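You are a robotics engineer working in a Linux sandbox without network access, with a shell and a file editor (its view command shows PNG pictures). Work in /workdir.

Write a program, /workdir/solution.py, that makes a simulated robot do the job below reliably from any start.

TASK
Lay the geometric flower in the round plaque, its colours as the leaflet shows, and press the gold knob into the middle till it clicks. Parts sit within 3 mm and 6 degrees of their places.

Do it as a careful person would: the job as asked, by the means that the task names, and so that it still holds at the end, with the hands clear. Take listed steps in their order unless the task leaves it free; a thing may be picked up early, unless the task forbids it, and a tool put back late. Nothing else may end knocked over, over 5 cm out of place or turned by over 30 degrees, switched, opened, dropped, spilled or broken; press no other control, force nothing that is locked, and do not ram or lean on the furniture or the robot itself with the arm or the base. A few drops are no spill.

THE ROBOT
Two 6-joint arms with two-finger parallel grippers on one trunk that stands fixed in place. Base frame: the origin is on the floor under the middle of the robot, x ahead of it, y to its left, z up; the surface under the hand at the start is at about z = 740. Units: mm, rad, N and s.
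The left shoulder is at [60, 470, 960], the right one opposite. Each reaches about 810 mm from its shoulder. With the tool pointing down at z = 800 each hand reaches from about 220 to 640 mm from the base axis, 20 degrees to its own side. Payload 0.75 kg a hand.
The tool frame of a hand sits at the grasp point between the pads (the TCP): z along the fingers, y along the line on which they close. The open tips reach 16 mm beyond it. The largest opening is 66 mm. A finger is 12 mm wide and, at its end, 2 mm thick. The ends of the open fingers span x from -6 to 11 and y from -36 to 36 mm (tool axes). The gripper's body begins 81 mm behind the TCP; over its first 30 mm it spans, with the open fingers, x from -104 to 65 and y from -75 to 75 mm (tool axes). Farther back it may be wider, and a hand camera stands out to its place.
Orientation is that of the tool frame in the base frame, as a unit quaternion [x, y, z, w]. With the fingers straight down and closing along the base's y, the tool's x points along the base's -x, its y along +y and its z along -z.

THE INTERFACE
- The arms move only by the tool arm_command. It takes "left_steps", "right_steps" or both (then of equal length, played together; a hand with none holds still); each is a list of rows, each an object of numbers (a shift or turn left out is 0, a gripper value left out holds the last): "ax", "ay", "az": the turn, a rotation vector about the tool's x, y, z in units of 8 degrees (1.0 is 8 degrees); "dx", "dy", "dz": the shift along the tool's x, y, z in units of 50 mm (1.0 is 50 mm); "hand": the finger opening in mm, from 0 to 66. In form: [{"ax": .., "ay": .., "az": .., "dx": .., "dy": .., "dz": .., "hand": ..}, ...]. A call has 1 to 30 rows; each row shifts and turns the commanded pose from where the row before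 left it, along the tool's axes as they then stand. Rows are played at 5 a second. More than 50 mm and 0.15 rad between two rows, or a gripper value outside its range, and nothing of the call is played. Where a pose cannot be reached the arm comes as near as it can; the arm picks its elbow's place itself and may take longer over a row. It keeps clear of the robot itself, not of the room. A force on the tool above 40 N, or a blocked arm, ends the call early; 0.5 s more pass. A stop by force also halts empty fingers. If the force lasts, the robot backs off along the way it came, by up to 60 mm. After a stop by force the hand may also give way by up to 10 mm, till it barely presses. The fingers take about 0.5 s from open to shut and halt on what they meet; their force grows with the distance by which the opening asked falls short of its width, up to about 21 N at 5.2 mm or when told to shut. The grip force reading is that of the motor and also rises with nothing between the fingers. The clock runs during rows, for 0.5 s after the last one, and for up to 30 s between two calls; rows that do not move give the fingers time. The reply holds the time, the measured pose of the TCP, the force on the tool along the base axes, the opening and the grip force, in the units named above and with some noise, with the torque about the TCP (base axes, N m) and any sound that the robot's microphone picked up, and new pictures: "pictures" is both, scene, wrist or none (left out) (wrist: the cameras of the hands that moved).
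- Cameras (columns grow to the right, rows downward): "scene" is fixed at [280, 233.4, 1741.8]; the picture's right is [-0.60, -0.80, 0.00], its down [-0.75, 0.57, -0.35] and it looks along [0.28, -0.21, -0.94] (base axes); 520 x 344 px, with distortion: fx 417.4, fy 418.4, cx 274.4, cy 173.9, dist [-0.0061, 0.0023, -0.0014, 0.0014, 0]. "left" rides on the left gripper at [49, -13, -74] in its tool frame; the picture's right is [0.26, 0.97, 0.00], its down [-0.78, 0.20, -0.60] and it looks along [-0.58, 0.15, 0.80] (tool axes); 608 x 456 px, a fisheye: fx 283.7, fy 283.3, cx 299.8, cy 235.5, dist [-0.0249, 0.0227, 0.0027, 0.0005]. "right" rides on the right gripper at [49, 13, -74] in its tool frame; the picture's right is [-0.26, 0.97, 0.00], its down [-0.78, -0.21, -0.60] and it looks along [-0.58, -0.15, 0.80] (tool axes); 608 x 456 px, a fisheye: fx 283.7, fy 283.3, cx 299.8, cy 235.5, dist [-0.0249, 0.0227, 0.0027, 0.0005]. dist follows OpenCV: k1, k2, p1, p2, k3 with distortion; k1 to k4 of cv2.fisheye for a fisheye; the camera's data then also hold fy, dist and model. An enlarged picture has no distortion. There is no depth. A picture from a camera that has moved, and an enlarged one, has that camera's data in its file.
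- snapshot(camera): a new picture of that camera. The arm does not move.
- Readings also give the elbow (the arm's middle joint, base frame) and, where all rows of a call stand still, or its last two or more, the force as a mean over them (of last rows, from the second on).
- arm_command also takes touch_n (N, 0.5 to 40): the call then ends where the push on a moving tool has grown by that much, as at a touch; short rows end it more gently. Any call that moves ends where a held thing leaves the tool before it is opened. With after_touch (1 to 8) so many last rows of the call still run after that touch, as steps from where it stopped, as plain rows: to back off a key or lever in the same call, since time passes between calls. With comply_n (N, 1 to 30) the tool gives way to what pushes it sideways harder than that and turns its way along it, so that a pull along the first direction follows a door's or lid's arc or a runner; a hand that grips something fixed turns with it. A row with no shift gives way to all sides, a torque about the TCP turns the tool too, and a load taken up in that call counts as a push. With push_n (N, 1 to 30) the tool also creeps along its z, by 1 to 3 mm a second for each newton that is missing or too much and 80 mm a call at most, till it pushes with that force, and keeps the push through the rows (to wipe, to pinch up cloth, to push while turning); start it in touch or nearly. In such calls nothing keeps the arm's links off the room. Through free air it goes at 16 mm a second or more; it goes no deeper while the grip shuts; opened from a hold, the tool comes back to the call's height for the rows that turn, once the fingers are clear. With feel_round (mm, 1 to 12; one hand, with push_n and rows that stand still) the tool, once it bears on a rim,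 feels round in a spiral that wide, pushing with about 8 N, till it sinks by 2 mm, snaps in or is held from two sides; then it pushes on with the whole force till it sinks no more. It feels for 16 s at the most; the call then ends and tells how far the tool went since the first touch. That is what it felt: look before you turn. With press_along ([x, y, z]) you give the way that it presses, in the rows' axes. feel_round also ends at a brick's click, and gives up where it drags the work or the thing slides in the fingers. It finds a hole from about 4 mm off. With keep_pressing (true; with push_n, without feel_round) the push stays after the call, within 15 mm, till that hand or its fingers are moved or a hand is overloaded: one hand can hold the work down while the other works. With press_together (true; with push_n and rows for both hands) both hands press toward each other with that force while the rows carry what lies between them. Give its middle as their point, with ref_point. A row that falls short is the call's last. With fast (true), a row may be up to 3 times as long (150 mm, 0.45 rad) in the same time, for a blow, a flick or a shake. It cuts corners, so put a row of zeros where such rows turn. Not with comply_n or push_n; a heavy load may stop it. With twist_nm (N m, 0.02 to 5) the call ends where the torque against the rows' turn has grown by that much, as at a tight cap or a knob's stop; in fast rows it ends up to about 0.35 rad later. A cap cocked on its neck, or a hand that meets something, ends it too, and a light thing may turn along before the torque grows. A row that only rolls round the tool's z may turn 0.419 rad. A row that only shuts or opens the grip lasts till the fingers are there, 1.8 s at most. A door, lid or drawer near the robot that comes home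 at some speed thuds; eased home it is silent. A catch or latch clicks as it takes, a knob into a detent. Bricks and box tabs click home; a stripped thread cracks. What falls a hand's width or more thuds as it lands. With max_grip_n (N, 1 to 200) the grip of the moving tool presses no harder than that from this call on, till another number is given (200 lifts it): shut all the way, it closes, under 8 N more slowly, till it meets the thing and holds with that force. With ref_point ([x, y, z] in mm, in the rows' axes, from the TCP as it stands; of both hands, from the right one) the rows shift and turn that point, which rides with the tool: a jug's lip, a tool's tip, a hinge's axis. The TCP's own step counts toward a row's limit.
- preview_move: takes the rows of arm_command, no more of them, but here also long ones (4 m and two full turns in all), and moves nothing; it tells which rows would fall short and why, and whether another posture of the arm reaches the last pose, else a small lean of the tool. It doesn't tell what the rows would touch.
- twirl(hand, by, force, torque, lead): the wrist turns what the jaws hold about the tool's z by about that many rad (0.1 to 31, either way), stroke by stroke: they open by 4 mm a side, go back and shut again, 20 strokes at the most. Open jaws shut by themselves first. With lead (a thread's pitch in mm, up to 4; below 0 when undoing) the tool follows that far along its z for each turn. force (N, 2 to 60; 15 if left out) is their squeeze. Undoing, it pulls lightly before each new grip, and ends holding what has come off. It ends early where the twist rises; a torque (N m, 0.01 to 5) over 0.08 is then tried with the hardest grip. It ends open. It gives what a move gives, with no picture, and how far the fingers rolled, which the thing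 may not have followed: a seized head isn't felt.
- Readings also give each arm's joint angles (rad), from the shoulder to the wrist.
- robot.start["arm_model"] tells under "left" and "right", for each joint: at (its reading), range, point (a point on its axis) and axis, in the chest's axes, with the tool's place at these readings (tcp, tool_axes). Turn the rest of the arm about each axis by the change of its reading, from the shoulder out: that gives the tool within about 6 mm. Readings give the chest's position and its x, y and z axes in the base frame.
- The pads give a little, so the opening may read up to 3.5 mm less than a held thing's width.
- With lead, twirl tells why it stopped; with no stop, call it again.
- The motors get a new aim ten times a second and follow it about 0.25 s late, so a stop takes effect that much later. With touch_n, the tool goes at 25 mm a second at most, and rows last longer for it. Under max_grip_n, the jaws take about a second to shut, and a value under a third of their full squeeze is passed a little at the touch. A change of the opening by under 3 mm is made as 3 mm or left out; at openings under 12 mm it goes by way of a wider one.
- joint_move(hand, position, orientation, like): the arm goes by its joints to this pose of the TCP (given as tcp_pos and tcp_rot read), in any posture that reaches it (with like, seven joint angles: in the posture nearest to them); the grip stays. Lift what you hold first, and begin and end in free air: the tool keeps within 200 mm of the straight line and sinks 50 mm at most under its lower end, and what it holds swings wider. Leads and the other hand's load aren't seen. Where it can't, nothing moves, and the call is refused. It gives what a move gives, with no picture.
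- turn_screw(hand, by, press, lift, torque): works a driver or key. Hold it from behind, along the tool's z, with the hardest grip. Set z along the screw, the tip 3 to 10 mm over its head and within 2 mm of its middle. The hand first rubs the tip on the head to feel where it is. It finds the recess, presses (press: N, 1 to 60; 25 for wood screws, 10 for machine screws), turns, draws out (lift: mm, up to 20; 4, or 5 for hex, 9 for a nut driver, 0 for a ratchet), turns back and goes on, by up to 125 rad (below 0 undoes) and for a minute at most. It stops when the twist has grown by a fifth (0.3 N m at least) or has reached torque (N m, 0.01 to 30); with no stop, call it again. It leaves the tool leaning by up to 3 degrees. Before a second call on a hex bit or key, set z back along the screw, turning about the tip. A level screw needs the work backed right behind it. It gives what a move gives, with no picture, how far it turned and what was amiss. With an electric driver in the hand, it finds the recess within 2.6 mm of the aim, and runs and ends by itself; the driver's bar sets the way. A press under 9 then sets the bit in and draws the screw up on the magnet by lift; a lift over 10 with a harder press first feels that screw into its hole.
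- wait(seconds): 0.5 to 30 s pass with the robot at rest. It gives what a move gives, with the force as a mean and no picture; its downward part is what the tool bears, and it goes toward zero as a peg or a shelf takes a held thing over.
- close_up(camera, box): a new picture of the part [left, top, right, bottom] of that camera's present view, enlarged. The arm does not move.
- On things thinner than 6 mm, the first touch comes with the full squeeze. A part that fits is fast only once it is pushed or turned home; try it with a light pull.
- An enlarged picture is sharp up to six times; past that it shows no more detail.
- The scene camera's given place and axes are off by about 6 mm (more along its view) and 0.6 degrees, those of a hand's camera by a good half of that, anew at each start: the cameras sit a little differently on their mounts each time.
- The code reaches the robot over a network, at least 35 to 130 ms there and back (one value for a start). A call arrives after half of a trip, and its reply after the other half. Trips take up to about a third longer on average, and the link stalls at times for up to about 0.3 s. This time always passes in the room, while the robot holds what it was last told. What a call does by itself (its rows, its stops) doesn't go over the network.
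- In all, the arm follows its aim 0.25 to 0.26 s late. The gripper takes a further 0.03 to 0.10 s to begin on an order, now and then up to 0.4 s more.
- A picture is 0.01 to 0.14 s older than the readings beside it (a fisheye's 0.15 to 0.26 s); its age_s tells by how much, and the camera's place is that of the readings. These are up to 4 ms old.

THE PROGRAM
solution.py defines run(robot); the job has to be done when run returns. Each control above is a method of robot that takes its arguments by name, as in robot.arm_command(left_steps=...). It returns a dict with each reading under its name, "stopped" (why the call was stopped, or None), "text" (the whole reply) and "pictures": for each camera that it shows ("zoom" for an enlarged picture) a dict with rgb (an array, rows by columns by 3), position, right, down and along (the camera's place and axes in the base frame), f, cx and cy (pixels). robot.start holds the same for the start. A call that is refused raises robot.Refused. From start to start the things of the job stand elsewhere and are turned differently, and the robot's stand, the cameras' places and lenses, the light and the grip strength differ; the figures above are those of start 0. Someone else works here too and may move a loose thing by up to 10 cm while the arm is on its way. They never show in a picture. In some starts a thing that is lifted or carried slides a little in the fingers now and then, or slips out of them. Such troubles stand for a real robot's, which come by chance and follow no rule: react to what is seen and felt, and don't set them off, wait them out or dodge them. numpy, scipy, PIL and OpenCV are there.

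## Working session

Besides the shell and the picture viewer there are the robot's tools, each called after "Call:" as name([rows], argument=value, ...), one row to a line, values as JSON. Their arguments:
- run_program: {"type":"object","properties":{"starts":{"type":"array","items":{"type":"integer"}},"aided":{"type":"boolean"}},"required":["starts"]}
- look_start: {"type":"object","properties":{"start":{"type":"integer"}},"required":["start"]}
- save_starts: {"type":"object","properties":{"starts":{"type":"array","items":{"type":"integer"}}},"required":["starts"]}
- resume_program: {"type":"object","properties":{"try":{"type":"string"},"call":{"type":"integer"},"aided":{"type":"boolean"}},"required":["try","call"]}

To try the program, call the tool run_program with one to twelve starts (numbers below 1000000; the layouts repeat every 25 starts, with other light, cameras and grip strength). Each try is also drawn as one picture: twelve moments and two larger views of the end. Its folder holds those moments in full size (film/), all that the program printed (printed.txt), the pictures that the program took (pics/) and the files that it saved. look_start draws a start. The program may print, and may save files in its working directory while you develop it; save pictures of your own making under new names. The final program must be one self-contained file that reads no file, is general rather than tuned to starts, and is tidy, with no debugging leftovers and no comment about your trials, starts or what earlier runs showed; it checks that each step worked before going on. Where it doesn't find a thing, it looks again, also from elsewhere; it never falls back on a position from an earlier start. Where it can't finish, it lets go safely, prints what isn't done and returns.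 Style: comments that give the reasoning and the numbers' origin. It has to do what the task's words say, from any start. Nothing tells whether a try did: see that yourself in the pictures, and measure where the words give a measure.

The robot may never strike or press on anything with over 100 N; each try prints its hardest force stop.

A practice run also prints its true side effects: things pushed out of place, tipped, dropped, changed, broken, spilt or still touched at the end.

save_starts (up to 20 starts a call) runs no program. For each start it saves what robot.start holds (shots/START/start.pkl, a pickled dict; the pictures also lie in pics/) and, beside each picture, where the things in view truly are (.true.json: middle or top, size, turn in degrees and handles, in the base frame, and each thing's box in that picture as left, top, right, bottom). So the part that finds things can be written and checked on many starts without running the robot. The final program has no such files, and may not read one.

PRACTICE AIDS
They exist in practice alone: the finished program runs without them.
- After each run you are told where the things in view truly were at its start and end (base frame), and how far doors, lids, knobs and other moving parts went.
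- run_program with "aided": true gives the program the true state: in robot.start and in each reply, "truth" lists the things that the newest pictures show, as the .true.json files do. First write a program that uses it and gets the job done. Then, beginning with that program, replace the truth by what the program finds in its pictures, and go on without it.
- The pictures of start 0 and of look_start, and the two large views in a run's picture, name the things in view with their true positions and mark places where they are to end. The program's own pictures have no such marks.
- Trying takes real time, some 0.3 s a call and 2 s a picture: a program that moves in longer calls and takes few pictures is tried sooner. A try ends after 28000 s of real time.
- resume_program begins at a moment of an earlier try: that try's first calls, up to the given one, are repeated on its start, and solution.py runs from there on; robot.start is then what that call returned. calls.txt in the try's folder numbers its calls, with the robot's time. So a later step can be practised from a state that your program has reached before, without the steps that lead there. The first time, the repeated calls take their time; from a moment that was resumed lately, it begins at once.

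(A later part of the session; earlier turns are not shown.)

```bash
cd /workdir/dev; cat src/80_lay.py src/90_run.py
```

```text
# ---------------------------------------------------------------- Laying the parts

BETWEEN_FINGERS = [170, 70, 430, 330]  # the box of a hand's picture that shows a held part


class Load:
    """A part in a hand: its pose in the tool's frame, where it lay, and whether it has run into something."""

    def __init__(self, kind, pose, origin):
        self.kind, self.pose, self.origin, self.bumped = kind, pose, origin, False


def is_holding(arm):
    return arm.load is not None and arm.width > 10  # no part is thinner than 16 mm


def same_turn(kind, pose, yaw):
    """The same part, with its frame turned by its symmetry to lie nearest to this yaw."""
    off = wrap(yaw - pose.yaw)
    return pose @ Pose.flat(0, 0, 0, off if kind.round else off - wrap(off, 2 * math.pi / kind.turns))


def close_in(table, arm, kind, pose):
    """Plan a grasp and look again from 22 mm above it, which leaves little room for the arm's errors.

    Returns the part's pose, the grasp and its seat. If the part lies otherwise than it seemed, it plans once more.
    """
    for _ in range(2):
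        grasp, seat = plan_grasp(table, arm, kind, pose)
        table.travel(arm, pose @ grasp.approach, 66)
        arm.steer((pose @ grasp.approach).shifted(EZ * 22), step=12)
        seen = table.find(arm.look(), kind, pose, 15)
        if seen is None:
            raise Trouble(f"a {kind.name} is not where it was seen")
        seen = same_turn(kind, seen, pose.yaw)
        if abs(wrap(seen.yaw - pose.yaw)) < 0.25:
            # Only a changed tilt can put the grasp out of reach, and the tilt is the least certain part of the pose.
            return seen if arm.reaches(seen @ grasp.approach, 0.005) else Pose(pose.R, seen.p), grasp, seat
        pose = seen
    raise Trouble(f"a {kind.name} has been turned")


def pick(table, arm, kind, pose, grasp):
    """From just above a part, take it and lift it."""
    target = pose @ grasp.approach
    arm.steer(target.shifted(EZ * 14), grip=grasp.opening)
    arm.steer(target, step=5)
    note('pick err', f1(arm.pose.p - target.p))
    # Friction makes small corrections overshoot, so a small miss is let be. Too low holds better than too high,
    # and matters only in a pocket, where the fingertips have to stay over the rim.
    for _ in range(3):
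        miss = arm.pose.p - target.p + 0.7 * EZ
        if np.linalg.norm(miss[:2] if grasp.lengthwise and miss[2] < 0 else miss) > 2.7:
            arm.steer(target)
            note('pick err', f1(arm.pose.p - target.p))
    if arm.pose.p[2] > target.p[2] + 3.5:
        raise Trouble(f"a {kind.name} or something beside it is under a finger")
    middle = arm.pose.inv()(pose([0, 0, TIP_HEIGHT]))
    arm.clasp()
    note('width', arm.width)
    # The pads give by up to 3.5 mm.
    if not kind.width - 5 < arm.width < (60 if grasp.lengthwise else kind.width + 3):
        raise Trouble(f"a {kind.name} did not come between the fingers")
    R = grasp.hold.R.T
    arm.load = Load(kind, Pose(R, (middle * [1, grasp.lengthwise, 1]) - R @ EZ * TIP_HEIGHT), pose)
    table.lift(arm)


def see_load(arm):
    """Measure anew how the part sits, as it may have slid. False if it sits askew or too deep between the pads."""
    load = arm.load
    if not is_holding(arm):
        raise Trouble(f"a {load.kind.name} slipped out of the fingers")
    picture = arm.look(BETWEEN_FINGERS)
    pose, share = measure_held(picture, load.kind, load.pose, load.bumped)
    note('held', f1(pose.p), f1((load.pose.inv() @ pose).p), f1(eul(load.pose.inv() @ pose)), f2(share))
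    keep('held', pic=picture, name=load.kind.name, expected=load.pose, held=pose, share=share)
    if share > 0.5:
        load.pose = pose
    return share > 0.4 and fingers_height(load.pose.inv()) > POCKET_DEPTH / 2


def insert(table, arm, seat):
    """Bring the held part to the floor of its pocket, by the seat's way. Returns whether it went in.

    Part and plaque are measured by the same camera from the same place, so the camera's errors cancel.
    """
    nose = EX * seat.nose * seat.length

    def tool(*stage):
        return plaque @ seat.pose(*stage) @ arm.load.pose.inv()

    def part():
        return (plaque @ seat.place).inv() @ arm.pose @ arm.load.pose

    def point():
        return part()(nose) - nose

    def hover(height, slack):
        for _ in range(4):
            note('hover', f1(point()), f1(eul(part())))
            if apart(arm.pose.p, tool(1, 1, -height).p) < slack:
                return True
            arm.steer(tool(1, 1, -height))
        return apart(arm.pose.p, tool(1, 1, -height).p) < slack + 0.7

    plaque = table.plaque
    table.unsure.add(seat.index)  # a part that slips from here on may fall right into its pocket
    table.travel(arm, tool(1, 1, -20))
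    if not see_load(arm):
        return False
    plaque = table.see_plaque(arm.look())
    # The laid parts stand 11 mm high, with 4 mm or more between them and the next one.
    if not hover(18, 4):
        return False
    arm.steer(tool(1, 1, -4))
    see_load(arm)
    plaque = table.see_plaque(arm.look())
    if not hover(4, 1.3):
        return False
    arm.load.bumped = True
    # The point dips in and is pushed forward. A few newtons guide the part, and do not turn it in the pads.
    ahead = (plaque @ seat.place).R[:, 0] * seat.nose
    arm.steer(tool(1, 1, min(3.5, seat.tilt * seat.length)), force=NO_FORCE, step=3)
    note('dip  ', f1(point()), f1(eul(part())), f1(arm.force))
    if point()[2] > -1.2:
        arm.steer(tool(1, 1, 3), force=-1.5 * EZ)
        note('dip  ', f1(point()), f1(eul(part())), f1(arm.force))
    arm.steer(tool(1, 0, 4), force=2.5 * ahead - 1.5 * EZ, step=2)
    note('ahead', f1(point()), f1(eul(part())), f1(arm.force))
    for down in (3, 6):
        if apart(point(), np.zeros(2)) > 5:
            return False  # the point has not caught in the pocket's corner
        arm.steer(tool(0.75, 0, 5), tool(0.5, 0, POCKET_DEPTH), force=2.5 * ahead - down * EZ, step=2)
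        note('half ', f1(point()), f1(part().p), f1(eul(part())), f1(arm.force))
        if part().p[2] < -POCKET_DEPTH / 2:
            break
    if apart(point(), np.zeros(2)) > 3.5:
        return False
    arm.steer(tool(0.25, 0, POCKET_DEPTH), tool(0, 0, POCKET_DEPTH), force=ahead - 5 * EZ)
    note('level', f1(part().p), f1(eul(part())), f1(arm.force))
    # With one end on the rim, its middle stays half a pocket's depth too high.
    return part().p[2] < -POCKET_DEPTH / 2 - 0.5


SPINS = sorted(np.arange(-6, 7) * 0.5, key=abs)


def free_spots(table, arm):
    """Bare places on the table near an arm: first those well off the plaque, which may have been moved."""
    spots = [np.array([x, y * arm.sign, TABLE_Z]) for x in range(280, 420, 25) for y in range(120, 440, 25)]
    # A part reaches 37 mm from its middle, and the open fingers as far.
    spots = [spot for spot in spots
             if apart(spot, table.plaque.p) > PLAQUE_RADIUS + 60 and apart(spot, arm.shoulder) > 310
             and np.linalg.norm(table.wood - spot[:2], axis=1).min(initial=99) > 40
             and all(apart(spot, pose.p) > 75 for _, pose in table.loose)]
    return sorted(spots, key=lambda spot: (apart(spot, table.plaque.p) < PLAQUE_RADIUS + 130, apart(spot, arm.pose.p)))


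def put_down(table, arm, taker):
    """Lay the held part where the taker can best take it, or else where it lay; returns that pose.

    For the other arm, it has to lie as near to it as may be and point at it, so that its hand can lean.
    """
    load, arm.load = arm.load, None
    hold, yaw = load.pose.inv(), (arm.pose @ load.pose).yaw - arm.bearing(arm.pose.p)
    spots, spins = free_spots(table, arm), [yaw + spin for spin in SPINS]
    if taker is not arm:
        spots, spins = sorted(spots, key=lambda spot: apart(spot, taker.shoulder)), (0, math.pi)
    # A part that lay tilted may have to be let go so, on its edge, for the hand's body to clear the table.
    tilted = Pose(turn(-EZ * load.origin.yaw) @ load.origin.R, EZ * load.origin.tilt * load.kind.width / 2)
    places = (Pose.flat(*spot, taker.bearing(spot) + spin) @ tilt
              for tilt in (Pose(), tilted) for spot in spots for spin in spins)
    place = next((p for p in places if body_is_clear(p @ hold, TABLE_Z + 6) and arm.reaches(p @ hold, 0.1)
                  and body_keeps_off(p @ hold, table.plaque, table.loose)), load.origin)
    note('PUT DOWN', f1(place.p), arm.side, 'for', taker.side)
    table.travel(arm, place @ hold)
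    arm.steer((place @ hold).shifted(EZ * 8))
    arm.steer(place @ hold, force=-2 * EZ, step=4)
    table.let_go(arm)
    return place


def take_askew(table, arm, kind, rough, pictures):
    """Take a part that lies on its side or leans on something, across the narrow way of its patch of colour."""
    floor = table.support(rough.p)
    patch = find_patch(pictures, kind.colour, np.r_[rough.p[:2], floor + 10], table.known_parts())
    keep('patch', pics=pictures, name=kind.name, rough=rough, patch=patch)
    if patch is None:
        raise Trouble(f"a {kind.name} is not where it was seen")
    middle, yaw, width = patch
    bearing = arm.bearing(middle)
    target = arm.tips_at(np.r_[middle[:2], floor + 9], bearing + wrap(yaw - bearing, math.pi), 0.03)
    note('ASKEW', kind.name, f1(middle), f1(math.degrees(yaw)), f1(width))
    table.travel(arm, target, min(66, width + 22))
    arm.steer(target.shifted(EZ * 32))
    arm.steer(target.shifted(EZ * 16))
    if arm.feel_down(16):
        arm.steer(arm.pose.shifted(EZ * 2), force=NO_FORCE)
    arm.clasp()
    note('width', arm.width)
    arm.load = Load(kind, target.inv() @ Pose.flat(*middle[:2], floor, yaw), rough)
    if not is_holding(arm):
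        raise Trouble(f"a {kind.name} did not come between the fingers")
    arm.steer(raised(arm.pose, CARRY_Z + 10), step=12)


def lay_flat(table, arm):
    """Set such a part down on the bare table, where it can be found again lying flat.

    Held by its faces, it is let go at a lean of 43 degrees: a petal on its side tips over from 34 degrees on.
    """
    lean = 0.75 if arm.width < PART_HEIGHT + 4 else 0.0

    def is_clear(tool):
        return (arm.reaches(tool, 0.15) and arm.reaches(raised(tool, CARRY_Z + 10), 0.15)
                and body_keeps_off(tool, table.plaque, table.loose))

    tools = (Pose(tool_axes(arm.bearing(spot) + spin) @ turn(EX * side * lean), spot + EZ * 8) @ Pose(p=-FINGERTIP)
             for spot in free_spots(table, arm) for spin in SPINS for side in (1, -1))
    tool = next(filter(is_clear, tools), None)
    if tool is None:
        raise Trouble("there is no room to lay a part down")
    note('LAY FLAT', f1(tool(FINGERTIP)), lean, f1(eul(tool)), f1(math.degrees(arm.roll(tool))))
    arm.steer(raised(tool, CARRY_Z + 10), step=30)
    arm.steer(tool.shifted(EZ * 24))
    arm.feel_down(26)
    arm.steer(arm.pose, force=NO_FORCE)
    arm.set_grip(arm.width + 9)
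    arm.load = None
    arm.steer(arm.pose @ Pose(p=-35 * EZ))
    table.stale = True


def choose_part(table, kind):
    """Take a loose part off the list: one on the plaque first, else the nearest."""
    def misses(pose):
        return sum(apart(pose.p, place) < SAME_PLACE for place in table.missed)

    def candidates():
        return [pose for other, pose in table.loose if other is kind]

    if all(misses(pose) > 1 for pose in candidates()):
        for picture in table.lookouts():
            spotted = spot_parts(picture, kind.colour, WORK_X, picture.pose.p[1] + np.array([-260, 260]), BOARD_Z)
            table.add_loose([(other, pose) for other, pose, _ in spotted], picture.pose.p)
            if any(misses(pose) <= 1 for pose in candidates()):
                break
    if not candidates():
        raise Trouble(f"no loose {kind.name} is in sight and within reach")
    rough = min(candidates(), key=lambda pose: (misses(pose), -table.support(pose.p), table.distance(pose.p)))
    table.loose = [(other, pose) for other, pose in table.loose if pose is not rough]
    return rough


def plan_grasp(table, arm, kind, pose):
    """The grasp for a part, and the seat that it leads into; no seat if the part has to be laid down nearer first."""
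    plans = []
    # The far pockets leave least choice of grasp, so they get the near parts, which leave most.
    pockets = sorted(table.open_pockets(kind), key=lambda k: -apart(table.pocket(k).p, arm.shoulder))
    for rank, index in enumerate(pockets):
        seats = all_seats(kind, index)
        grasp, direct, cost = choose_grasp(arm, kind, pose, table.known_parts(), table.plaque, seats)
        covered = any(apart(other.p, table.pocket(index).p) < 35 for _, other in table.loose)
        plans.append((cost + 0.5 * rank + 9 * covered, grasp, direct, seats))
    cost, grasp, direct, seats = min(plans, key=lambda plan: plan[0])
    if grasp is None:
        raise Trouble(f"a {kind.name} lies out of reach")
    note('PLAN', kind.name, 'pocket', seats[0].index, 'direct', direct, 'lengthwise', grasp.lengthwise, f2(grasp.key), 'cost', f1(cost), 'opening', f1(grasp.opening))
    return grasp, best_seat(arm, table.plaque, seats, grasp.hold) if direct else None


def locate(table, arm, kind, rough):
    """A part's pose from 70 mm above, and if need be from the side too. One that lies askew is laid flat instead."""
    pictures = []
    for aside in (0, 1.3 * arm.sign):
        above = arm.reaching(arm.short_of(rough.p + EZ * 70), arm.bearing(rough.p) + aside, 0.03)
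        table.travel(table.use(arm), above, 66)
        pictures.append(arm.look())
        pose = table.find(pictures[-1], kind, rough, 70)
        if pose:
            # If what was found is a neighbour, the part that was looked for takes its place on the list.
            table.loose = [(other, rough if other is kind and apart(place.p, pose.p) < SAME_PLACE else place)
                           for other, place in table.loose]
            return pose
    take_askew(table, arm, kind, rough, pictures)
    lay_flat(table, arm)
    return None


def lay(table, kind):
    """Bring one loose part of a kind into one of its pockets.

    If it does not go in as it is held, it is laid down and taken afresh, and after that passed to the other arm.
    """
    rough = choose_part(table, kind)
    first = table.nearest_arm(rough.p)
    second = table.other(first)
    for arm, taker in ((first, first), (first, second), (second, second), (second, first), (first, first)):
        table.missed.append(rough.p)  # till it is in the hand; after a trouble, another part is then tried first
        pose = locate(table, arm, kind, rough)
        if pose is None:
            return
        pose, grasp, seat = close_in(table, arm, kind, pose)
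        pick(table, arm, kind, pose, grasp)
        table.missed.pop()
        if kind is KNOB:
            table.clicks_before_knob = table.link.clicks
        if seat and any(insert(table, arm, seat) for _ in range(3)):
            table.let_go(arm)
            table.check_pocket(arm, seat.index)
            if seat.index not in table.seated:
                raise Trouble(f"a {kind.name} does not lie in its pocket")
            return
        rough = put_down(table, arm, taker)
    raise Trouble(f"a {kind.name} does not go into its pocket")


KNOB_TOP = PART_HEIGHT + Knob.DOME - POCKET_DEPTH


def press_knob(table):
    """Press on the seated knob with closed fingertips, harder and harder, till it clicks. True if it has."""
    if table.clicked:
        return True
    arm = table.use(min(table.arms, key=lambda arm: (arm in table.parked, apart(table.plaque.p, arm.shoulder))))
    table.travel(arm, arm.tips_at(table.plaque.p + EZ * 50, None, 0.1), 66)
    dome = arm.tips_at(table.see_plaque(arm.look())(EZ * KNOB_TOP), None, 0.1)
    arm.steer(dome.shifted(EZ * 12), grip=0)
    for _ in range(3):
        arm.steer(dome.shifted(EZ * 5))
        if apart(arm.pose.p, dome.p) < 1.5:
            break
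    arm.steer(dome, force=-3 * EZ, step=3)
    note('dome', f1(arm.pose.p - dome.p), f1(arm.force))
    # Push fits take 5 to 45 N, and the robot stops by itself at 40. Fingers that sink by 8 mm have slid off the dome.
    for force in range(8, 60, 4):
        arm.steer(arm.pose, force=-force * EZ)
        note('press', force, f1(arm.pose.p - dome.p), f1(arm.force), table.link.clicks)
        if table.clicked or arm.force[2] > 37 or arm.pose.p[2] < dome.p[2] - 8:
            break
    table.let_go(arm)
    table.stale = True
    return table.clicked
# ---------------------------------------------------------------- The job

def free_hands(table):
    """Lay down what a hand still holds, and bring the fingers clear of the work."""
    for arm in table.arms:
        if is_holding(arm):
            put_down(table, arm, arm)
        elif arm not in table.parked:
            table.let_go(arm)


def persist(table, tries, step, *arguments):
    """Repeat a step till it says that it is done. After any trouble, free the hands and look afresh."""
    troubles = 0
    for _ in range(tries):
        try:
            if table.stale:
                free_hands(table)
                table.survey()
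            if step(table, *arguments):
                return
            troubles = 0
        except FAULTS as trouble:
            print("Looking again:", trouble)
            note('TROUBLE', trouble, '' if isinstance(trouble, Trouble) else __import__('traceback').format_exc())
            troubles, table.stale = troubles + 1, True
            if troubles >= min(tries, 10):  # by then each part of a kind has been tried three times
                raise
    raise Trouble("a step did not come to its end")


def read_leaflet(table):
    """Learn which colour belongs in which pocket. The plaque looks the same after a sixth of a turn."""
    y = table.plaque.p[1]

    def pictures():
        yield table.scene.look(leaflet_plane(y)([(up, across, 0) for up in PAGE_X for across in PAGE_Y]))
        yield table.scene.look()
        yield from table.lookouts()

    for picture in pictures():
        flower = read_flower(picture, y)
        if flower:
            yaw, table.pattern = flower
            table.plaque = nearest_turn(table.plaque, yaw)
            return True
    raise Trouble("the leaflet cannot be read")


def calibrate_arm(table, arm):
    """A plaque that was moved meanwhile would pass for an error of the arm, so it is looked for once more."""
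    calibrate(table.use(arm), table.plaque)
    if apart(table.find_plaque()[0].p, table.plaque.p) > 6:
        raise Trouble("the plaque has been moved")
    return True


def lay_next(table, kinds):
    """Lay one more part, in the leaflet's order: the inner ring, the outer one, the knob. True when none is left."""
    kind = next((kind for kind in kinds if table.open_pockets(kind)), None)
    if kind is None:
        return True
    if draw_in(table):
        lay(table, kind)
    return False


def fill_in(table):
    """Check all pockets from above, and lay what is missing or has come out."""
    table.stale = True
    persist(table, 14, lay_next, KINDS)


def make_flower(table):
    persist(table, 4, read_leaflet)
    for arm in table.arms:
        persist(table, 4, calibrate_arm, arm)
    table.align()
    persist(table, 45, lay_next, PETALS)  # each part may take three rounds or so
    fill_in(table)  # the knob
    fill_in(table)  # a petal that the knob has pushed out on its way in
    persist(table, 4, press_knob)
    fill_in(table)


def put_back(table):
    table.stale = True
    persist(table, 5, push_back)


def withdraw(table):
    """Whatever went before, the hands end empty and folded away."""
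    free_hands(table)
    table.fold()


def run(robot):
    table = Table(robot)
    for stage, failure in ((make_flower, "Giving up"), (put_back, "The plaque is not back in its place"),
                           (withdraw, "The hands may not be clear")):
        try:
            stage(table)
        except FAULTS as trouble:
            print(f"{failure}: {trouble}")
    missing = [kind.name for kind in KINDS for _ in table.open_pockets(kind)]
    if missing or not table.pattern:
        print("Not laid:", ", ".join(missing) or "all parts")
    if not table.clicked:
        print("The knob has not clicked.")
    elif not missing:
        print("The flower is laid and the knob has clicked.")
```

```bash
cd /workdir; for s in 117 119 121; do echo == $s; grep -n -B14 -A1 "TROUBLE" runs/057_start$s/notes.txt | grep -v " plaque " | cut -c1-200; done
```

```text
== 117
96-128 DRAW [358.5, 17.9, 762.0] 39.1 goal [360.6, 20.0, 762.0] 35.9
97-130    fits ([0.0, 0.0, 0.0], [0.0, 0.0, 0.0], 0.0) 0.0
98-130 find yellow petal [540.2, 244.4, 745.7] [-0.0, 0.0, 80.2] 0.0
99-130    fits ([0.0, 0.0, 0.0], [0.0, 0.0, 0.0], 0.0) 0.0
100-130 find yellow petal [540.2, 244.4, 745.7] [-0.0, -0.0, 80.2] 0.0
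101-132    fits ([0.0, 0.0, 0.0], [0.0, 0.0, 0.0], 0.0) 0.0
102-132 find yellow petal [540.2, 244.4, 745.7] [0.0, 0.0, 80.2] 0.0
103-132    fits ([0.0, 0.0, 0.0], [0.0, 0.0, 0.0], 0.0) 0.0
104-132 find yellow petal [540.2, 244.4, 745.7] [0.0, 0.0, 80.2] 0.0
105-132 ASKEW yellow petal [600.2, 269.4, 755.0] 90.0 18.0
106-136 feel 3.9 [1.2, -1.0, 1.6]
107-137 feel 3.6 [-0.7, 0.2, 4.9]
108-138 feel -0.1 [-3.4, 1.6, 7.3]
109-141 width 0.0
110:141 TROUBLE a yellow petal did not come between the fingers 
112-150 seated yellow petal [2.8, -2.0, 17.0] 0.3 0.97 aside 0.2
113-150 UNSURE set()
114-150 DRAW [359.6, 19.2, 762.0] 39.1 goal [360.6, 20.0, 762.0] 35.9
115-153    fits ([0.0, -0.0, 0.3], [-0.9, -0.5, 0.1], 0.96) 0.96
116-153 find yellow petal [612.4, 277.5, 743.4] [-0.0, -0.0, 75.1] 0.96
117-153 PLAN yellow petal pocket 0 direct True lengthwise False [0.0, 0.07] cost 0.3 opening 41.0
118-157    fits ([-0.1, 0.3, 0.3], [2.3, -1.8, 0.4], 0.94) 0.76
119-157 find yellow petal [610.5, 278.0, 745.0] [2.4, -1.8, 74.7] 0.94
120-159 pick err [-0.9, -0.8, -3.4]
121-160 pick err [0.2, -0.3, 1.5]
122-162 width 23.8
123-164 STOPPED stopped in row 20 (left hand): the held thing left the tool; the commanded pose is now the measured one
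124:164 TROUBLE stopped in row 20 (left hand): the held thing left the tool; the commanded pose is now the measured one 
--
408-459    fits ([-0.4, 3.7, 2.7], [15.1, -5.5, 6.4], 0.87) 0.42
409-459 find green petal [668.8, -164.1, 744.4] [15.1, -5.6, 109.1] 0.87
410-459 PLAN green petal pocket 9 direct False lengthwise True [3.14, 0.77] cost 8.1 opening 66.0
411-462    fits ([-0.8, 4.5, 2.2], [15.3, -5.4, 8.4], 0.87) 0.38
412-462 find green petal [668.6, -164.4, 745.0] [15.3, -5.4, 109.0] 0.87
413-462    fits ([-0.8, 4.5, 2.2], [15.3, -5.4, 8.4], 0.87) 0.38
414-462 find green petal [668.6, -164.4, 745.0] [15.3, -5.3, 109.0] 0.87
415-462    fits ([-0.8, 4.5, 2.2], [15.3, -5.3, 8.4], 0.87) 0.38
416-462 find green petal [668.6, -164.4, 745.0] [15.3, -5.3, 109.0] 0.87
417-462    fits ([-0.8, 4.5, 2.2], [15.3, -5.4, 8.4], 0.87) 0.38
418-462 find green petal [668.6, -164.4, 745.0] [15.3, -5.3, 109.0] 0.87
419-464 pick err [-0.3, 0.6, -1.5]
420-466 width 54.5
421-467 STOPPED stopped in row 5 (right hand): the held thing left the tool; the commanded pose is now the measured one
422:467 TROUBLE stopped in row 5 (right hand): the held thing left the tool; the commanded pose is now the measured one 
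== 119
356-391 DRAW [362.6, 5.1, 762.0] 30.3 goal [360.5, 5.0, 762.0] 30.3
357-393    fits ([0.0, 0.0, 0.0], [0.0, 0.0, 0.0], 0.0) 0.0
358-393 find green petal [467.0, -284.4, 745.7] [0.0, 0.0, -119.4] 0.0
359-393    fits ([0.0, 0.0, 0.0], [0.0, 0.0, 0.0], 0.0) 0.0
360-393 find green petal [467.0, -284.4, 745.7] [-0.0, 0.0, -119.4] 0.0
361-395    fits ([0.0, 0.0, 0.0], [0.0, 0.0, 0.0], 0.0) 0.0
362-395 find green petal [467.0, -284.4, 745.7] [0.0, 0.0, -119.4] 0.0
363-395    fits ([0.0, 0.0, 0.0], [0.0, 0.0, 0.0], 0.0) 0.0
364-395 find green petal [467.0, -284.4, 745.7] [-0.0, -0.0, -119.4] 0.0
365-395 ASKEW green petal [526.5, -301.9, 755.0] 90.0 19.0
366-399 feel 2.8 [1.2, 0.6, 1.3]
367-400 feel 4.7 [0.8, 0.3, 1.9]
368-401 feel 0.6 [-2.2, -0.9, 8.6]
369-404 width 0.0
370:404 TROUBLE a green petal did not come between the fingers 
== 121
73-101    fits ([0.0, 0.0, 0.0], [0.0, 0.0, 0.0], 0.0) 0.0
74-101 find yellow petal [487.4, 262.4, 745.7] [0.0, 0.0, 0.0] 0.0
75-101    fits ([0.0, 0.0, 0.0], [0.0, 0.0, 0.0], 0.0) 0.0
76-101 find yellow petal [487.4, 262.4, 745.7] [-0.0, 0.0, 0.0] 0.0
77-103    fits ([0.0, 0.0, 0.0], [0.0, 0.0, 0.0], 0.0) 0.0
78-103 find yellow petal [487.4, 262.4, 745.7] [0.0, 0.0, 0.0] 0.0
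79-103    fits ([0.0, 0.0, 0.0], [0.0, 0.0, 0.0], 0.0) 0.0
80-103 find yellow petal [487.4, 262.4, 745.7] [-0.0, 0.0, -0.0] 0.0
81-103 ASKEW yellow petal [542.4, 233.4, 755.0] 180.0 22.0
82-107 feel 3.5 [0.6, 0.4, 1.5]
83-108 feel 5.3 [1.2, -0.1, 1.7]
84-109 feel 4.1 [0.4, -0.2, 1.9]
85-110 feel 6.4 [-1.7, 0.5, 1.3]
86-112 STOPPED stopped in row 2 (left hand): the held thing left the tool; the commanded pose is now the measured one
87:112 TROUBLE stopped in row 2 (left hand): the held thing left the tool; the commanded pose is now the measured one 
```

```bash
cd /workdir/dev; cat src/75_slide.py src/55_calib.py src/60_scene.py src/62_leaflet.py
```

```text
# ---------------------------------------------------------------- Moving the plaque

def segment_distances(points, a, b):
    s = np.clip((points - a) @ (b - a) / ((b - a) @ (b - a) + 1e-9), 0, 1)
    return np.linalg.norm(points - a - s[:, None] * (b - a), axis=1)


def working_place(table):
    """Where the plaque should lie for the arms to reach all pockets, with a free way there.

    At x = 362, as the arms read it, the hands that work at its near rim just keep clear of the robot's stand.
    """
    near = Pose(POINTING_DOWN, [362, 0, PLAQUE_Z])
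    least = 2 * near.p[0] - np.mean([arm.reading(near).p[0] for arm in table.arms])
    obstacles = np.vstack([table.wood] + [pose(lifted(kind.outline))[:, :2] for kind, pose in table.loose])
    jobs = {(table.nearest_arm(pose.p), k) for kind, pose in table.loose for k in table.open_pockets(kind)}

    def reach(arm, pocket):
        """A hand can lean along a pocket's length, which adds 110 mm to its reach, but not across it."""
        return apart(pocket.p, arm.shoulder) - 110 * abs(math.cos(pocket.yaw - arm.bearing(pocket.p)))

    def cost(goal):
        gap = segment_distances(obstacles, table.plaque.p[:2], goal.p[:2]).min(initial=999) - PLAQUE_RADIUS
        return max((reach(arm, goal @ POCKETS[k][1]) for arm, k in jobs), default=0) + 2 * max(0, 14 - gap)

    return min((Pose.flat(least + x, y, PLAQUE_Z, table.plaque.yaw)
                for x in range(0, 40, 6) for y in sorted(range(-60, 70, 5), key=abs)), key=cost)


def pushing_pose(arm, tips, drawing):
    """For drawing, the hands turn their narrow camera sides to each other; for pushing, the cameras face the plaque."""
    return arm.tips_at(tips, arm.sign * (1.1 if drawing else 0.1), 0.06)


def set_fingers(table, spots, drawing):
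    """Lower each hand's closed fingertips at its spot in the plaque's frame.

    For drawing they go onto a pocket's floor, for pushing half way down the rim.
    """
    plaque = table.plaque
    for arm, spot in zip(table.arms, spots):
        table.unpark(arm)
        table.travel(arm, pushing_pose(arm, plaque(spot) + EZ * 50, drawing), grip=66)
    for arm, spot in zip(table.arms, spots):
        arm.steer(pushing_pose(arm, plaque(spot) + EZ * 28, drawing))
        seen = table.see_plaque(arm.look())
        if apart(seen.p, plaque.p) > 20:
            raise Trouble("the plaque has been moved")
        top = pushing_pose(arm, seen(spot), drawing)
        arm.steer(top.shifted(EZ * 16), grip=0)
        if drawing:
            arm.steer(top.shifted(-EZ * POCKET_DEPTH), force=-3 * EZ, step=5)
        else:
            arm.steer(top.shifted(-EZ * PLAQUE_HEIGHT / 2), force=NO_FORCE, step=5)
        note('fingers', f1(arm.pose.p - top.p), f1(arm.lag), f1(math.degrees(math.pi - arm.pose.tilt)))
        if arm.pose.p[2] > top.p[2] - POCKET_DEPTH / 2:
            raise Trouble("the fingers came down on the plaque's top")


def slide(table, goal, drawing):
    """Move the plaque to a goal with both hands' fingertips, against its friction of about 15 N.

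    One arm alone is too soft across its plane for that; two brace each other. They still trail by
    centimetres, so each stroke adds what is missing. It ends early if a finger slips off or an arm is held back.
    """
    arms = table.arms

    def tips():
        return np.array([arm.pose(FINGERTIP) for arm in arms])

    starts = tips()
    ways = (goal @ table.plaque.inv())(starts) - starts
    ways += 10 * unit(ways)  # the room between the fingers and what they push on
    # Pushing runs along the arms' stiff planes, where long strokes would drive the force up to the robot's stop.
    stroke = 25 if drawing else 11
    length = np.linalg.norm(ways, axis=1).max()
    leans = [pushing_pose(arm, start, drawing).R for arm, start in zip(arms, starts)]
    for count in range(int(1.7 * length / stroke) + 6):
        now = tips()
        done, risen = ((now - starts) * ways).sum() / (ways * ways).sum() * length, (now - starts)[:, 2]
        forces = np.array([arm.force for arm in arms])
        note('slide', f1(done), f1(now), [(f1(a.lag), f1(a.force)) for a in arms])
        slipped = risen.max() > 7 or drawing and risen.min() < -7
        if done > length - 3 or slipped or max(np.linalg.norm(arm.lag) for arm in arms) > 62:
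            break
        wanted = starts + ways * min(1, (done + stroke) / length)
        # The plaque fixes the distance between the hands, so they are moved as one rigid body.
        spin = wrap(heading(wanted[0] - wanted[1]) - heading(now[0] - now[1]))
        strokes = (wanted - now).mean(0) + 0.5 * spin * np.cross(EZ, now - now.mean(0))
        if drawing:
            # The first pull lifts upright fingers by 2 mm, and leaning ones ride up the pocket's wall as on a ramp.
            # To press them down any further would only add friction.
            strokes[:, 2] = [-(1 + 12 * (math.pi - arm.pose.tilt)) * (count < 2) for arm in arms]
        else:
            # The strokes shrink as the force nears the robot's stop at 40 N. An arm that pushes outward also
            # bears down, which adds to the plaque's friction: the aim rises to keep that near 5 N.
            strokes *= np.clip((36 - np.linalg.norm(forces, axis=1).max()) / 14, 0.3, 1)
            strokes[:, 2] = np.clip(0.25 * (forces[:, 2] - 5) - 0.3 * risen, -1.5, 2)
        moves = {}
        for k, arm in enumerate(arms):
            lean = pushing_pose(arm, wanted[k], drawing).R
            change, leans[k] = turn_vector(lean @ leans[k].T), lean
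            moves[arm] = [Pose(turn(s * change) @ arm.aim.R, arm.aim(FINGERTIP) + s * strokes[k]) @ Pose(p=-FINGERTIP)
                          for s in (1 / 3, 2 / 3, 1)]
        play(moves, rest=2)
    # The load is taken off before the fingers rise, or they would spring forward.
    play({arm: arm.route(arm.aim, arm.read.shifted(-3 * unit(way)), 15) for arm, way in zip(arms, ways)}, rest=2)
    play({arm: [arm.aim.shifted(EZ * z) for z in (15, 30, 45, 60)] for arm in arms})
    table.stale = True


def draw_in(table):
    """Draw the plaque to its working place by two empty outer pockets. True once it is there, or as near as it gets."""
    plaque = table.plaque
    if not table.drawn:
        table.home, table.goal = plaque, working_place(table)
    travel = table.goal.p - plaque.p
    spots = [POCKETS[k][1]([8, 0, 0]) for k in range(6, 12) if k not in table.seated]
    pairs = [(a, b) for a in spots for b in spots if (plaque(a) - plaque(b))[1] > 150]  # a hand is 150 mm wide
    note('DRAW', f1(plaque.p), f1(math.degrees(plaque.yaw)), 'goal', f1(table.goal.p), f1(math.degrees(table.goal.yaw)))
    # Each further draw gains less, so the goal widens.
    there = np.linalg.norm(travel) < 15 + 10 * table.drawn and abs(wrap(plaque.yaw - table.goal.yaw)) < 0.3
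    if there or not pairs or table.draws >= 6:
        return True
    table.draws += 1

    def cost(pair):
        """The arms pull best side by side and at about 530 mm from their shoulders."""
        points = plaque(pair) + travel / 2
        return sum(abs(apart(p, arm.shoulder) - 530) for p, arm in zip(points, table.arms)) + 0.3 * np.ptp(points[:, 0])

    set_fingers(table, min(pairs, key=cost), drawing=True)
    table.drawn += 1
    slide(table, table.goal, drawing=True)
    return False


def push_back(table):
    """Push the plaque back to where it was found. True once it is there, well within the task's 5 cm."""
    if table.home is None or apart(table.home.p, table.plaque.p) < 35:
        return True
    travel = table.home.p - table.plaque.p
    note('BACK', f1(table.plaque.p), f1(math.degrees(table.plaque.yaw)), 'home', f1(table.home.p), f1(math.degrees(table.home.yaw)))
    if abs(heading(travel)) > 1.2:
        raise Trouble("the plaque lies beside or beyond its place, where the hands cannot push it from")
    behind = math.pi + np.clip(0.6 * heading(travel), -0.3, 0.3) - table.plaque.yaw
    # At 50 degrees to each side the fingers cradle the disc, and each arm pushes along its stiff plane.
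    # They go farther round where the robot's stand leaves them no room there.
    for spread in np.radians([50, 56, 62, 68]):
        spots = [(PLAQUE_RADIUS + 14) * level(behind + side * spread) for side in (-1, 1)]
        if all(arm.reaches(Pose(tool_axes(arm.sign * 0.1), table.plaque(spot) - 6 * EX), 0.07)
               for arm, spot in zip(table.arms, spots)):
            break
    note('spread', f1(math.degrees(spread)))
    set_fingers(table, spots, drawing=False)
    slide(table, table.plaque.shifted(travel), drawing=False)
    return False
TOUCH_OPENING = 20  # both fingertips fit on one tile, and the camera sees between them


def fit_errors(arm, views, plaque, touch=None):
    """Set the arm's errors so that all views agree on one plaque pose, and a fingertip lies on it at the touch.

    The spreads follow the robot's data: a few degrees in all, a few millimetres, 0.4 degrees for the camera.
    A view of the plaque is good to 0.5 mm and 0.1 degrees; each one's largest miss is returned in these units.
    """
    spread = np.r_[[0.04] * 6, [6.0] * 3, 0.007, 0.007, 0.001, [3.0] * 3]

    def misses(errors):
        mount, out = arm.camera_mount(errors), []
        for read, seen in views:
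            camera = arm.true(read, errors) @ mount
            expected = plaque @ seen.inv()
            out += [(camera.p - expected.p) / 0.5, turn_vector(camera.R @ expected.R.T) / 0.002]
        if touch:
            out.append([(mount @ touch).inv()(tip_corners(TOUCH_OPENING))[:, 2].min() / 0.1])
        return np.concatenate(out + [errors / spread])

    fit = least_squares(misses, arm.errors, x_scale=spread, loss="soft_l1", f_scale=2)
    note(arm.side, 'dq', f2(np.degrees(fit.x[:6])), 'shift', f1(fit.x[6:9]), 'cam', f2(np.degrees(fit.x[9:12])), f1(fit.x[12:]), 'res', f1(abs(fit.fun[:6 * len(views)].reshape(-1, 6)).max(1)))
    arm.errors = fit.x
    return abs(fit.fun[:6 * len(views)]).reshape(-1, 6).max(1)


# Views of the plaque as (ahead, aside, height, roll, lean). The first is high, where large errors matter least.
# They differ in every joint, most of all in the roll, which tells the camera's mount from the wrist.
CALIBRATION_VIEWS = ((-30, 0, 180, 0, 0), (-40, 0, 120, 0.5, 0), (0, 60, 90, -2, 0), (20, 0, 80, 0, 0.25),
                     (0, -60, 90, 2, 0), (-70, 0, 70, 0.6, -0.1), (0, 0, 70, -0.6, 0))


def calibrate(arm, plaque):
    """Find where the hand and its camera truly are, from several views of the plaque and one touch on it."""
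    arm.errors = np.zeros(15)
    bearing = arm.bearing(plaque.p)
    out, side = level(bearing), level(bearing + math.pi / 2)
    middle = plaque.p - out * max(0, apart(plaque.p, arm.shoulder) - 545)  # as far out as the hand stays upright
    views, misses = [], []
    for ahead, aside, height, roll, lean in CALIBRATION_VIEWS:
        point = middle + ahead * out + aside * side + height * EZ
        point[0] = max(point[0], 300)
        arm.move(arm.reaching(point, bearing + roll, 0.03, lean), grip=66, rest=3)
        picture = arm.look()
        # Each view improves the errors, so that the next one needs less of a search.
        seen = see_plaque(picture, plaque, (25, 12, 0) if views else (75, 40, 20))
        if seen:
            if arm.white is None:
                arm.white = grout_white(picture, seen)
            views.append((picture.read, picture.pose.inv() @ seen))
            misses = fit_errors(arm, views, plaque)
    while len(views) > 5 and max(misses) > 4:
        del views[np.argmax(misses)]
        misses = fit_errors(arm, views, plaque)
    if len(views) < 5 or max(misses) > 8:
        raise Trouble("the views of the plaque do not agree")
    # The views leave the fingertips' height open by about 7 mm, as the camera's mount is not exact.
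    # They are set down on the olive ring, which has flat tiles 30 mm wide between the pockets.
    spots = [p for p in (plaque(89 * level(k * SIXTH)) for k in range(6)) if p[0] > 300]
    spot = min(spots, key=lambda p: apart(p, arm.shoulder))
    top = arm.tips_at(spot, heading(plaque.p - spot), 0.1)
    arm.steer(top.shifted(EZ * 35), top.shifted(EZ * 10), step=15, grip=TOUCH_OPENING)
    if not arm.feel_down(28):
        raise Trouble("the fingers did not touch the plaque")
    note('pressed', f1(arm.pose.p - top.p), f1(arm.lag), f1(arm.force))
    picture = arm.look()
    seen = see_plaque(picture, plaque, (0, 10))
    if seen is None:
        raise Trouble("the plaque is not where it was seen")
    arm.move(top.shifted(EZ * 70), grip=66)
    fit_errors(arm, views, plaque, touch=picture.pose.inv() @ seen)
# ---------------------------------------------------------------- The view from above

# The stretch of table in which things are looked for: all that the arms can reach.
WORK_X = (215, 810)
BOARD_Z = TABLE_Z + 5  # parts lie on boards 6 mm thick, or half off them


class SceneCamera:
    """The fixed camera. Its given pose is put right once, by the plaque lying level on the table."""

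    def __init__(self, link):
        self.link, self.fix, self.is_fixed, self.white = link, Pose(), False, None
        self.whole = Picture(link.start["pictures"]["scene"])

    def look(self, points=None):
        """The whole view, or the part around these points enlarged."""
        box = None
        if points is not None:
            uv = self.whole.pixels((self.fix @ self.whole.pose).inv()(points))
            size = np.array(self.whole.rgb.shape[1::-1])
            low = np.clip(uv.min(0), 0, size - 40)
            box = np.r_[low, np.clip(uv.max(0), low + 40, size)]
        picture = self.link.picture("scene", box, self.white)
        picture.pose = self.fix @ picture.pose
        return picture

    def area(self, xs, ys):
        return self.look(np.array([(x, y, TABLE_Z + 14) for x in xs for y in ys]))

    def plaque(self, yaw, filled):
        """The plaque's pose, with a yaw near this one, and an enlarged picture of it; or None."""
        rough = search_plaque(self.look(), PLAQUE_Z, np.array([250, 700]), np.array([-280, 320]), yaw, filled)
        picture = self.area(*(rough.p[k] + np.array([-135, 135]) for k in (0, 1)))
        pose, agree = fit_plaque(picture, picture.pose.inv() @ rough, (6, 5, 4, 4, 2.5, 1.5, 0.8, 0.6))
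        seen = picture.pose @ pose
        note('scene plaque', agree, f1(seen.p), f1(eul(seen)))
        eye = picture.pose.p
        # The camera's errors make up to 3 % of its distance; the leaflet's print would seem over twice as far.
        if agree < AGREE_PLENTY or seen.tilt > 0.1 or abs(seen.p[2] - PLAQUE_Z) > 0.1 * np.linalg.norm(seen.p - eye):
            return None
        # The plaque lies level, so its tilt is the camera's own, and the view is turned back by that.
        # The distance is the least certain: the plaque is slid along the view to its known height.
        view = (np.eye(3) if self.is_fixed else swing(seen.R[:, 2], EZ)) @ (seen.p - eye)
        plaque = flattened(Pose(seen.R, eye + view * (PLAQUE_Z - eye[2]) / view[2]))
        if not self.is_fixed:
            picture.white = self.white = grout_white(picture, seen)
            self.fix, self.is_fixed = plaque @ seen.inv() @ self.fix, True
        # In the picture handed on, the plaque lies exactly at the pose that is reported.
        picture.pose = plaque @ pose.inv()
        return plaque, picture

    def parts(self):
        """All parts in view, as (kind, rough pose), best first, from three enlarged and overlapping strips."""
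        found = []
        for middle in (-370, 0, 370):
            ys = middle - 230, middle + 230
            picture = self.area(WORK_X, ys)
            for petal in PETALS:
                found += spot_parts(picture, petal.colour, WORK_X, ys, BOARD_Z)
        parts = []
        for kind, pose, _ in sorted(found, key=lambda f: -f[2]):
            if all(apart(pose.p, other.p) > SAME_PLACE for _, other in parts):
                parts.append((kind, pose))
        return parts

    def wood(self, plaque):
        """Points of the boards, which are redder and less blue than the table."""
        picture = self.look()
        view = TopView(picture, picture.pose.inv() @ Pose.flat(0, 0, BOARD_Z), (230, 730), (-480, 560), 5.0)
        r, g, b = np.moveaxis(np.log(view.rgb / self.white + 0.04), -1, 0)
        off_plaque = np.linalg.norm(view.xy - plaque.p[:2], axis=2) > PLAQUE_RADIUS + 8
        mask = ((r - g > 0.06) & (b - g < -0.12) & off_plaque).astype(np.uint8)
        return view.xy[cv2.morphologyEx(mask, cv2.MORPH_OPEN, np.ones((4, 4))) > 0]


def parking_poses(arm, eye):
    """Folded poses of an arm, first those that hide least of the work from the eye."""
    work = np.array([[530, 330], [530, 110], [530, -110], [530, -330], [370, 0]])

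    def hidden(pose):
        elbow = arm.joints(pose)[2][0]
        points = np.array([pose.p, pose([-104, 0, -95]), arm.wrist(pose), (elbow + arm.wrist(pose)) / 2, elbow])
        shadow = eye + (points - eye) * (eye[2] - TABLE_Z) / np.maximum(eye[2] - points[:, 2:], 1)
        return np.maximum(0, 300 - np.linalg.norm(shadow[:, None, :2] - work, axis=2)).sum()

    bearings = -arm.sign * np.radians([0, 25, 50, 70])
    return sorted((Pose(tool_axes(b), arm.shoulder + 220 * level(b) + EZ * 80) for b in bearings), key=hidden)
# The leaflet leans against the wall behind the work. This plane only serves to undo the slant of the view:
# the flower is searched for all over it. Its print is 93 mm across, the plaque 248.
LEAFLET_X, LEAFLET_Z, LEAFLET_LEAN = 808.0, 873.0, 0.56
PAGE_X, PAGE_Y = (-190, 60), (-340, 340)
PRINT_SCALE = 93 / 248


def leaflet_plane(y, yaw=0.0):
    """A frame on the page, with x up the page: the print lies in it as the plaque lies before the robot."""
    return Pose(turn(EZ * yaw) @ turn(EY * (LEAFLET_LEAN - math.pi / 2)), (LEAFLET_X, y, LEAFLET_Z))


def printed_flower(yaw, pitch):
    """How dark the finished flower is printed: white paper, pale mosaic, strong parts."""
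    scale = PRINT_SCALE / pitch
    half = int(1.06 * PLAQUE_RADIUS * scale)
    image = np.zeros((2 * half + 1, 2 * half + 1), np.uint8)
    cv2.circle(image, (half, half), round(PLAQUE_RADIUS * scale), 80, -1, cv2.LINE_AA)
    for outline, place in POCKETS:
        corners = (Pose.flat(0, 0, 0, yaw) @ place)(lifted(outline))[:, :2] * scale + half
        cv2.fillConvexPoly(image, np.int32(16 * corners), 200, cv2.LINE_AA, 4)
    return image.astype(np.float32)


def read_flower(picture, y, pitch=1.5):
    """The leaflet's finished flower as its turn and the kind of part in each pocket, or None."""
    matches = []
    for leaflet_yaw in np.arange(-5, 6) * 0.05:
        view = TopView(picture, picture.pose.inv() @ leaflet_plane(y, leaflet_yaw), PAGE_X, PAGE_Y, pitch)
        dark = -np.log(view.rgb.min(2) + 8)
        for yaw in np.arange(12) * SIXTH / 12:
            drawn = printed_flower(yaw, pitch)
            _, score, _, corner = cv2.minMaxLoc(cv2.matchTemplate(dark, drawn, cv2.TM_CCOEFF_NORMED))
            matches.append((score, view, yaw, np.add(corner, len(drawn) // 2)))
    score, view, yaw, middle = max(matches, key=lambda match: match[0])
    spots = Pose.flat(*middle, 0, yaw)([place.p * PRINT_SCALE / pitch for _, place in POCKETS[:12]])
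    colours = np.array([cv2.getRectSubPix(view.rgb, (3, 3), (x, y)).mean((0, 1)) for x, y, _ in spots])
    kinds = []
    for ring, (first, second) in ((colours[:6], (YELLOW, TEAL)), (colours[6:], (BLUE, GREEN))):
        likeness = colour_contrast(ring, first.colour) - colour_contrast(ring, second.colour)
        ranked = np.sort(likeness)
        note('leaflet', f2(score), f1(math.degrees(yaw)), f1(view.place(*middle)), f2(likeness))
        # There are three parts of each colour, so the ring has to fall into two clear threes.
        if score < 0.5 or ranked[3] - ranked[2] < max(0.3, 0.4 * np.ptp(ranked)):
            return None
        kinds += [first if value > ranked[2] else second for value in likeness]
    return yaw, kinds + [KNOB]
```

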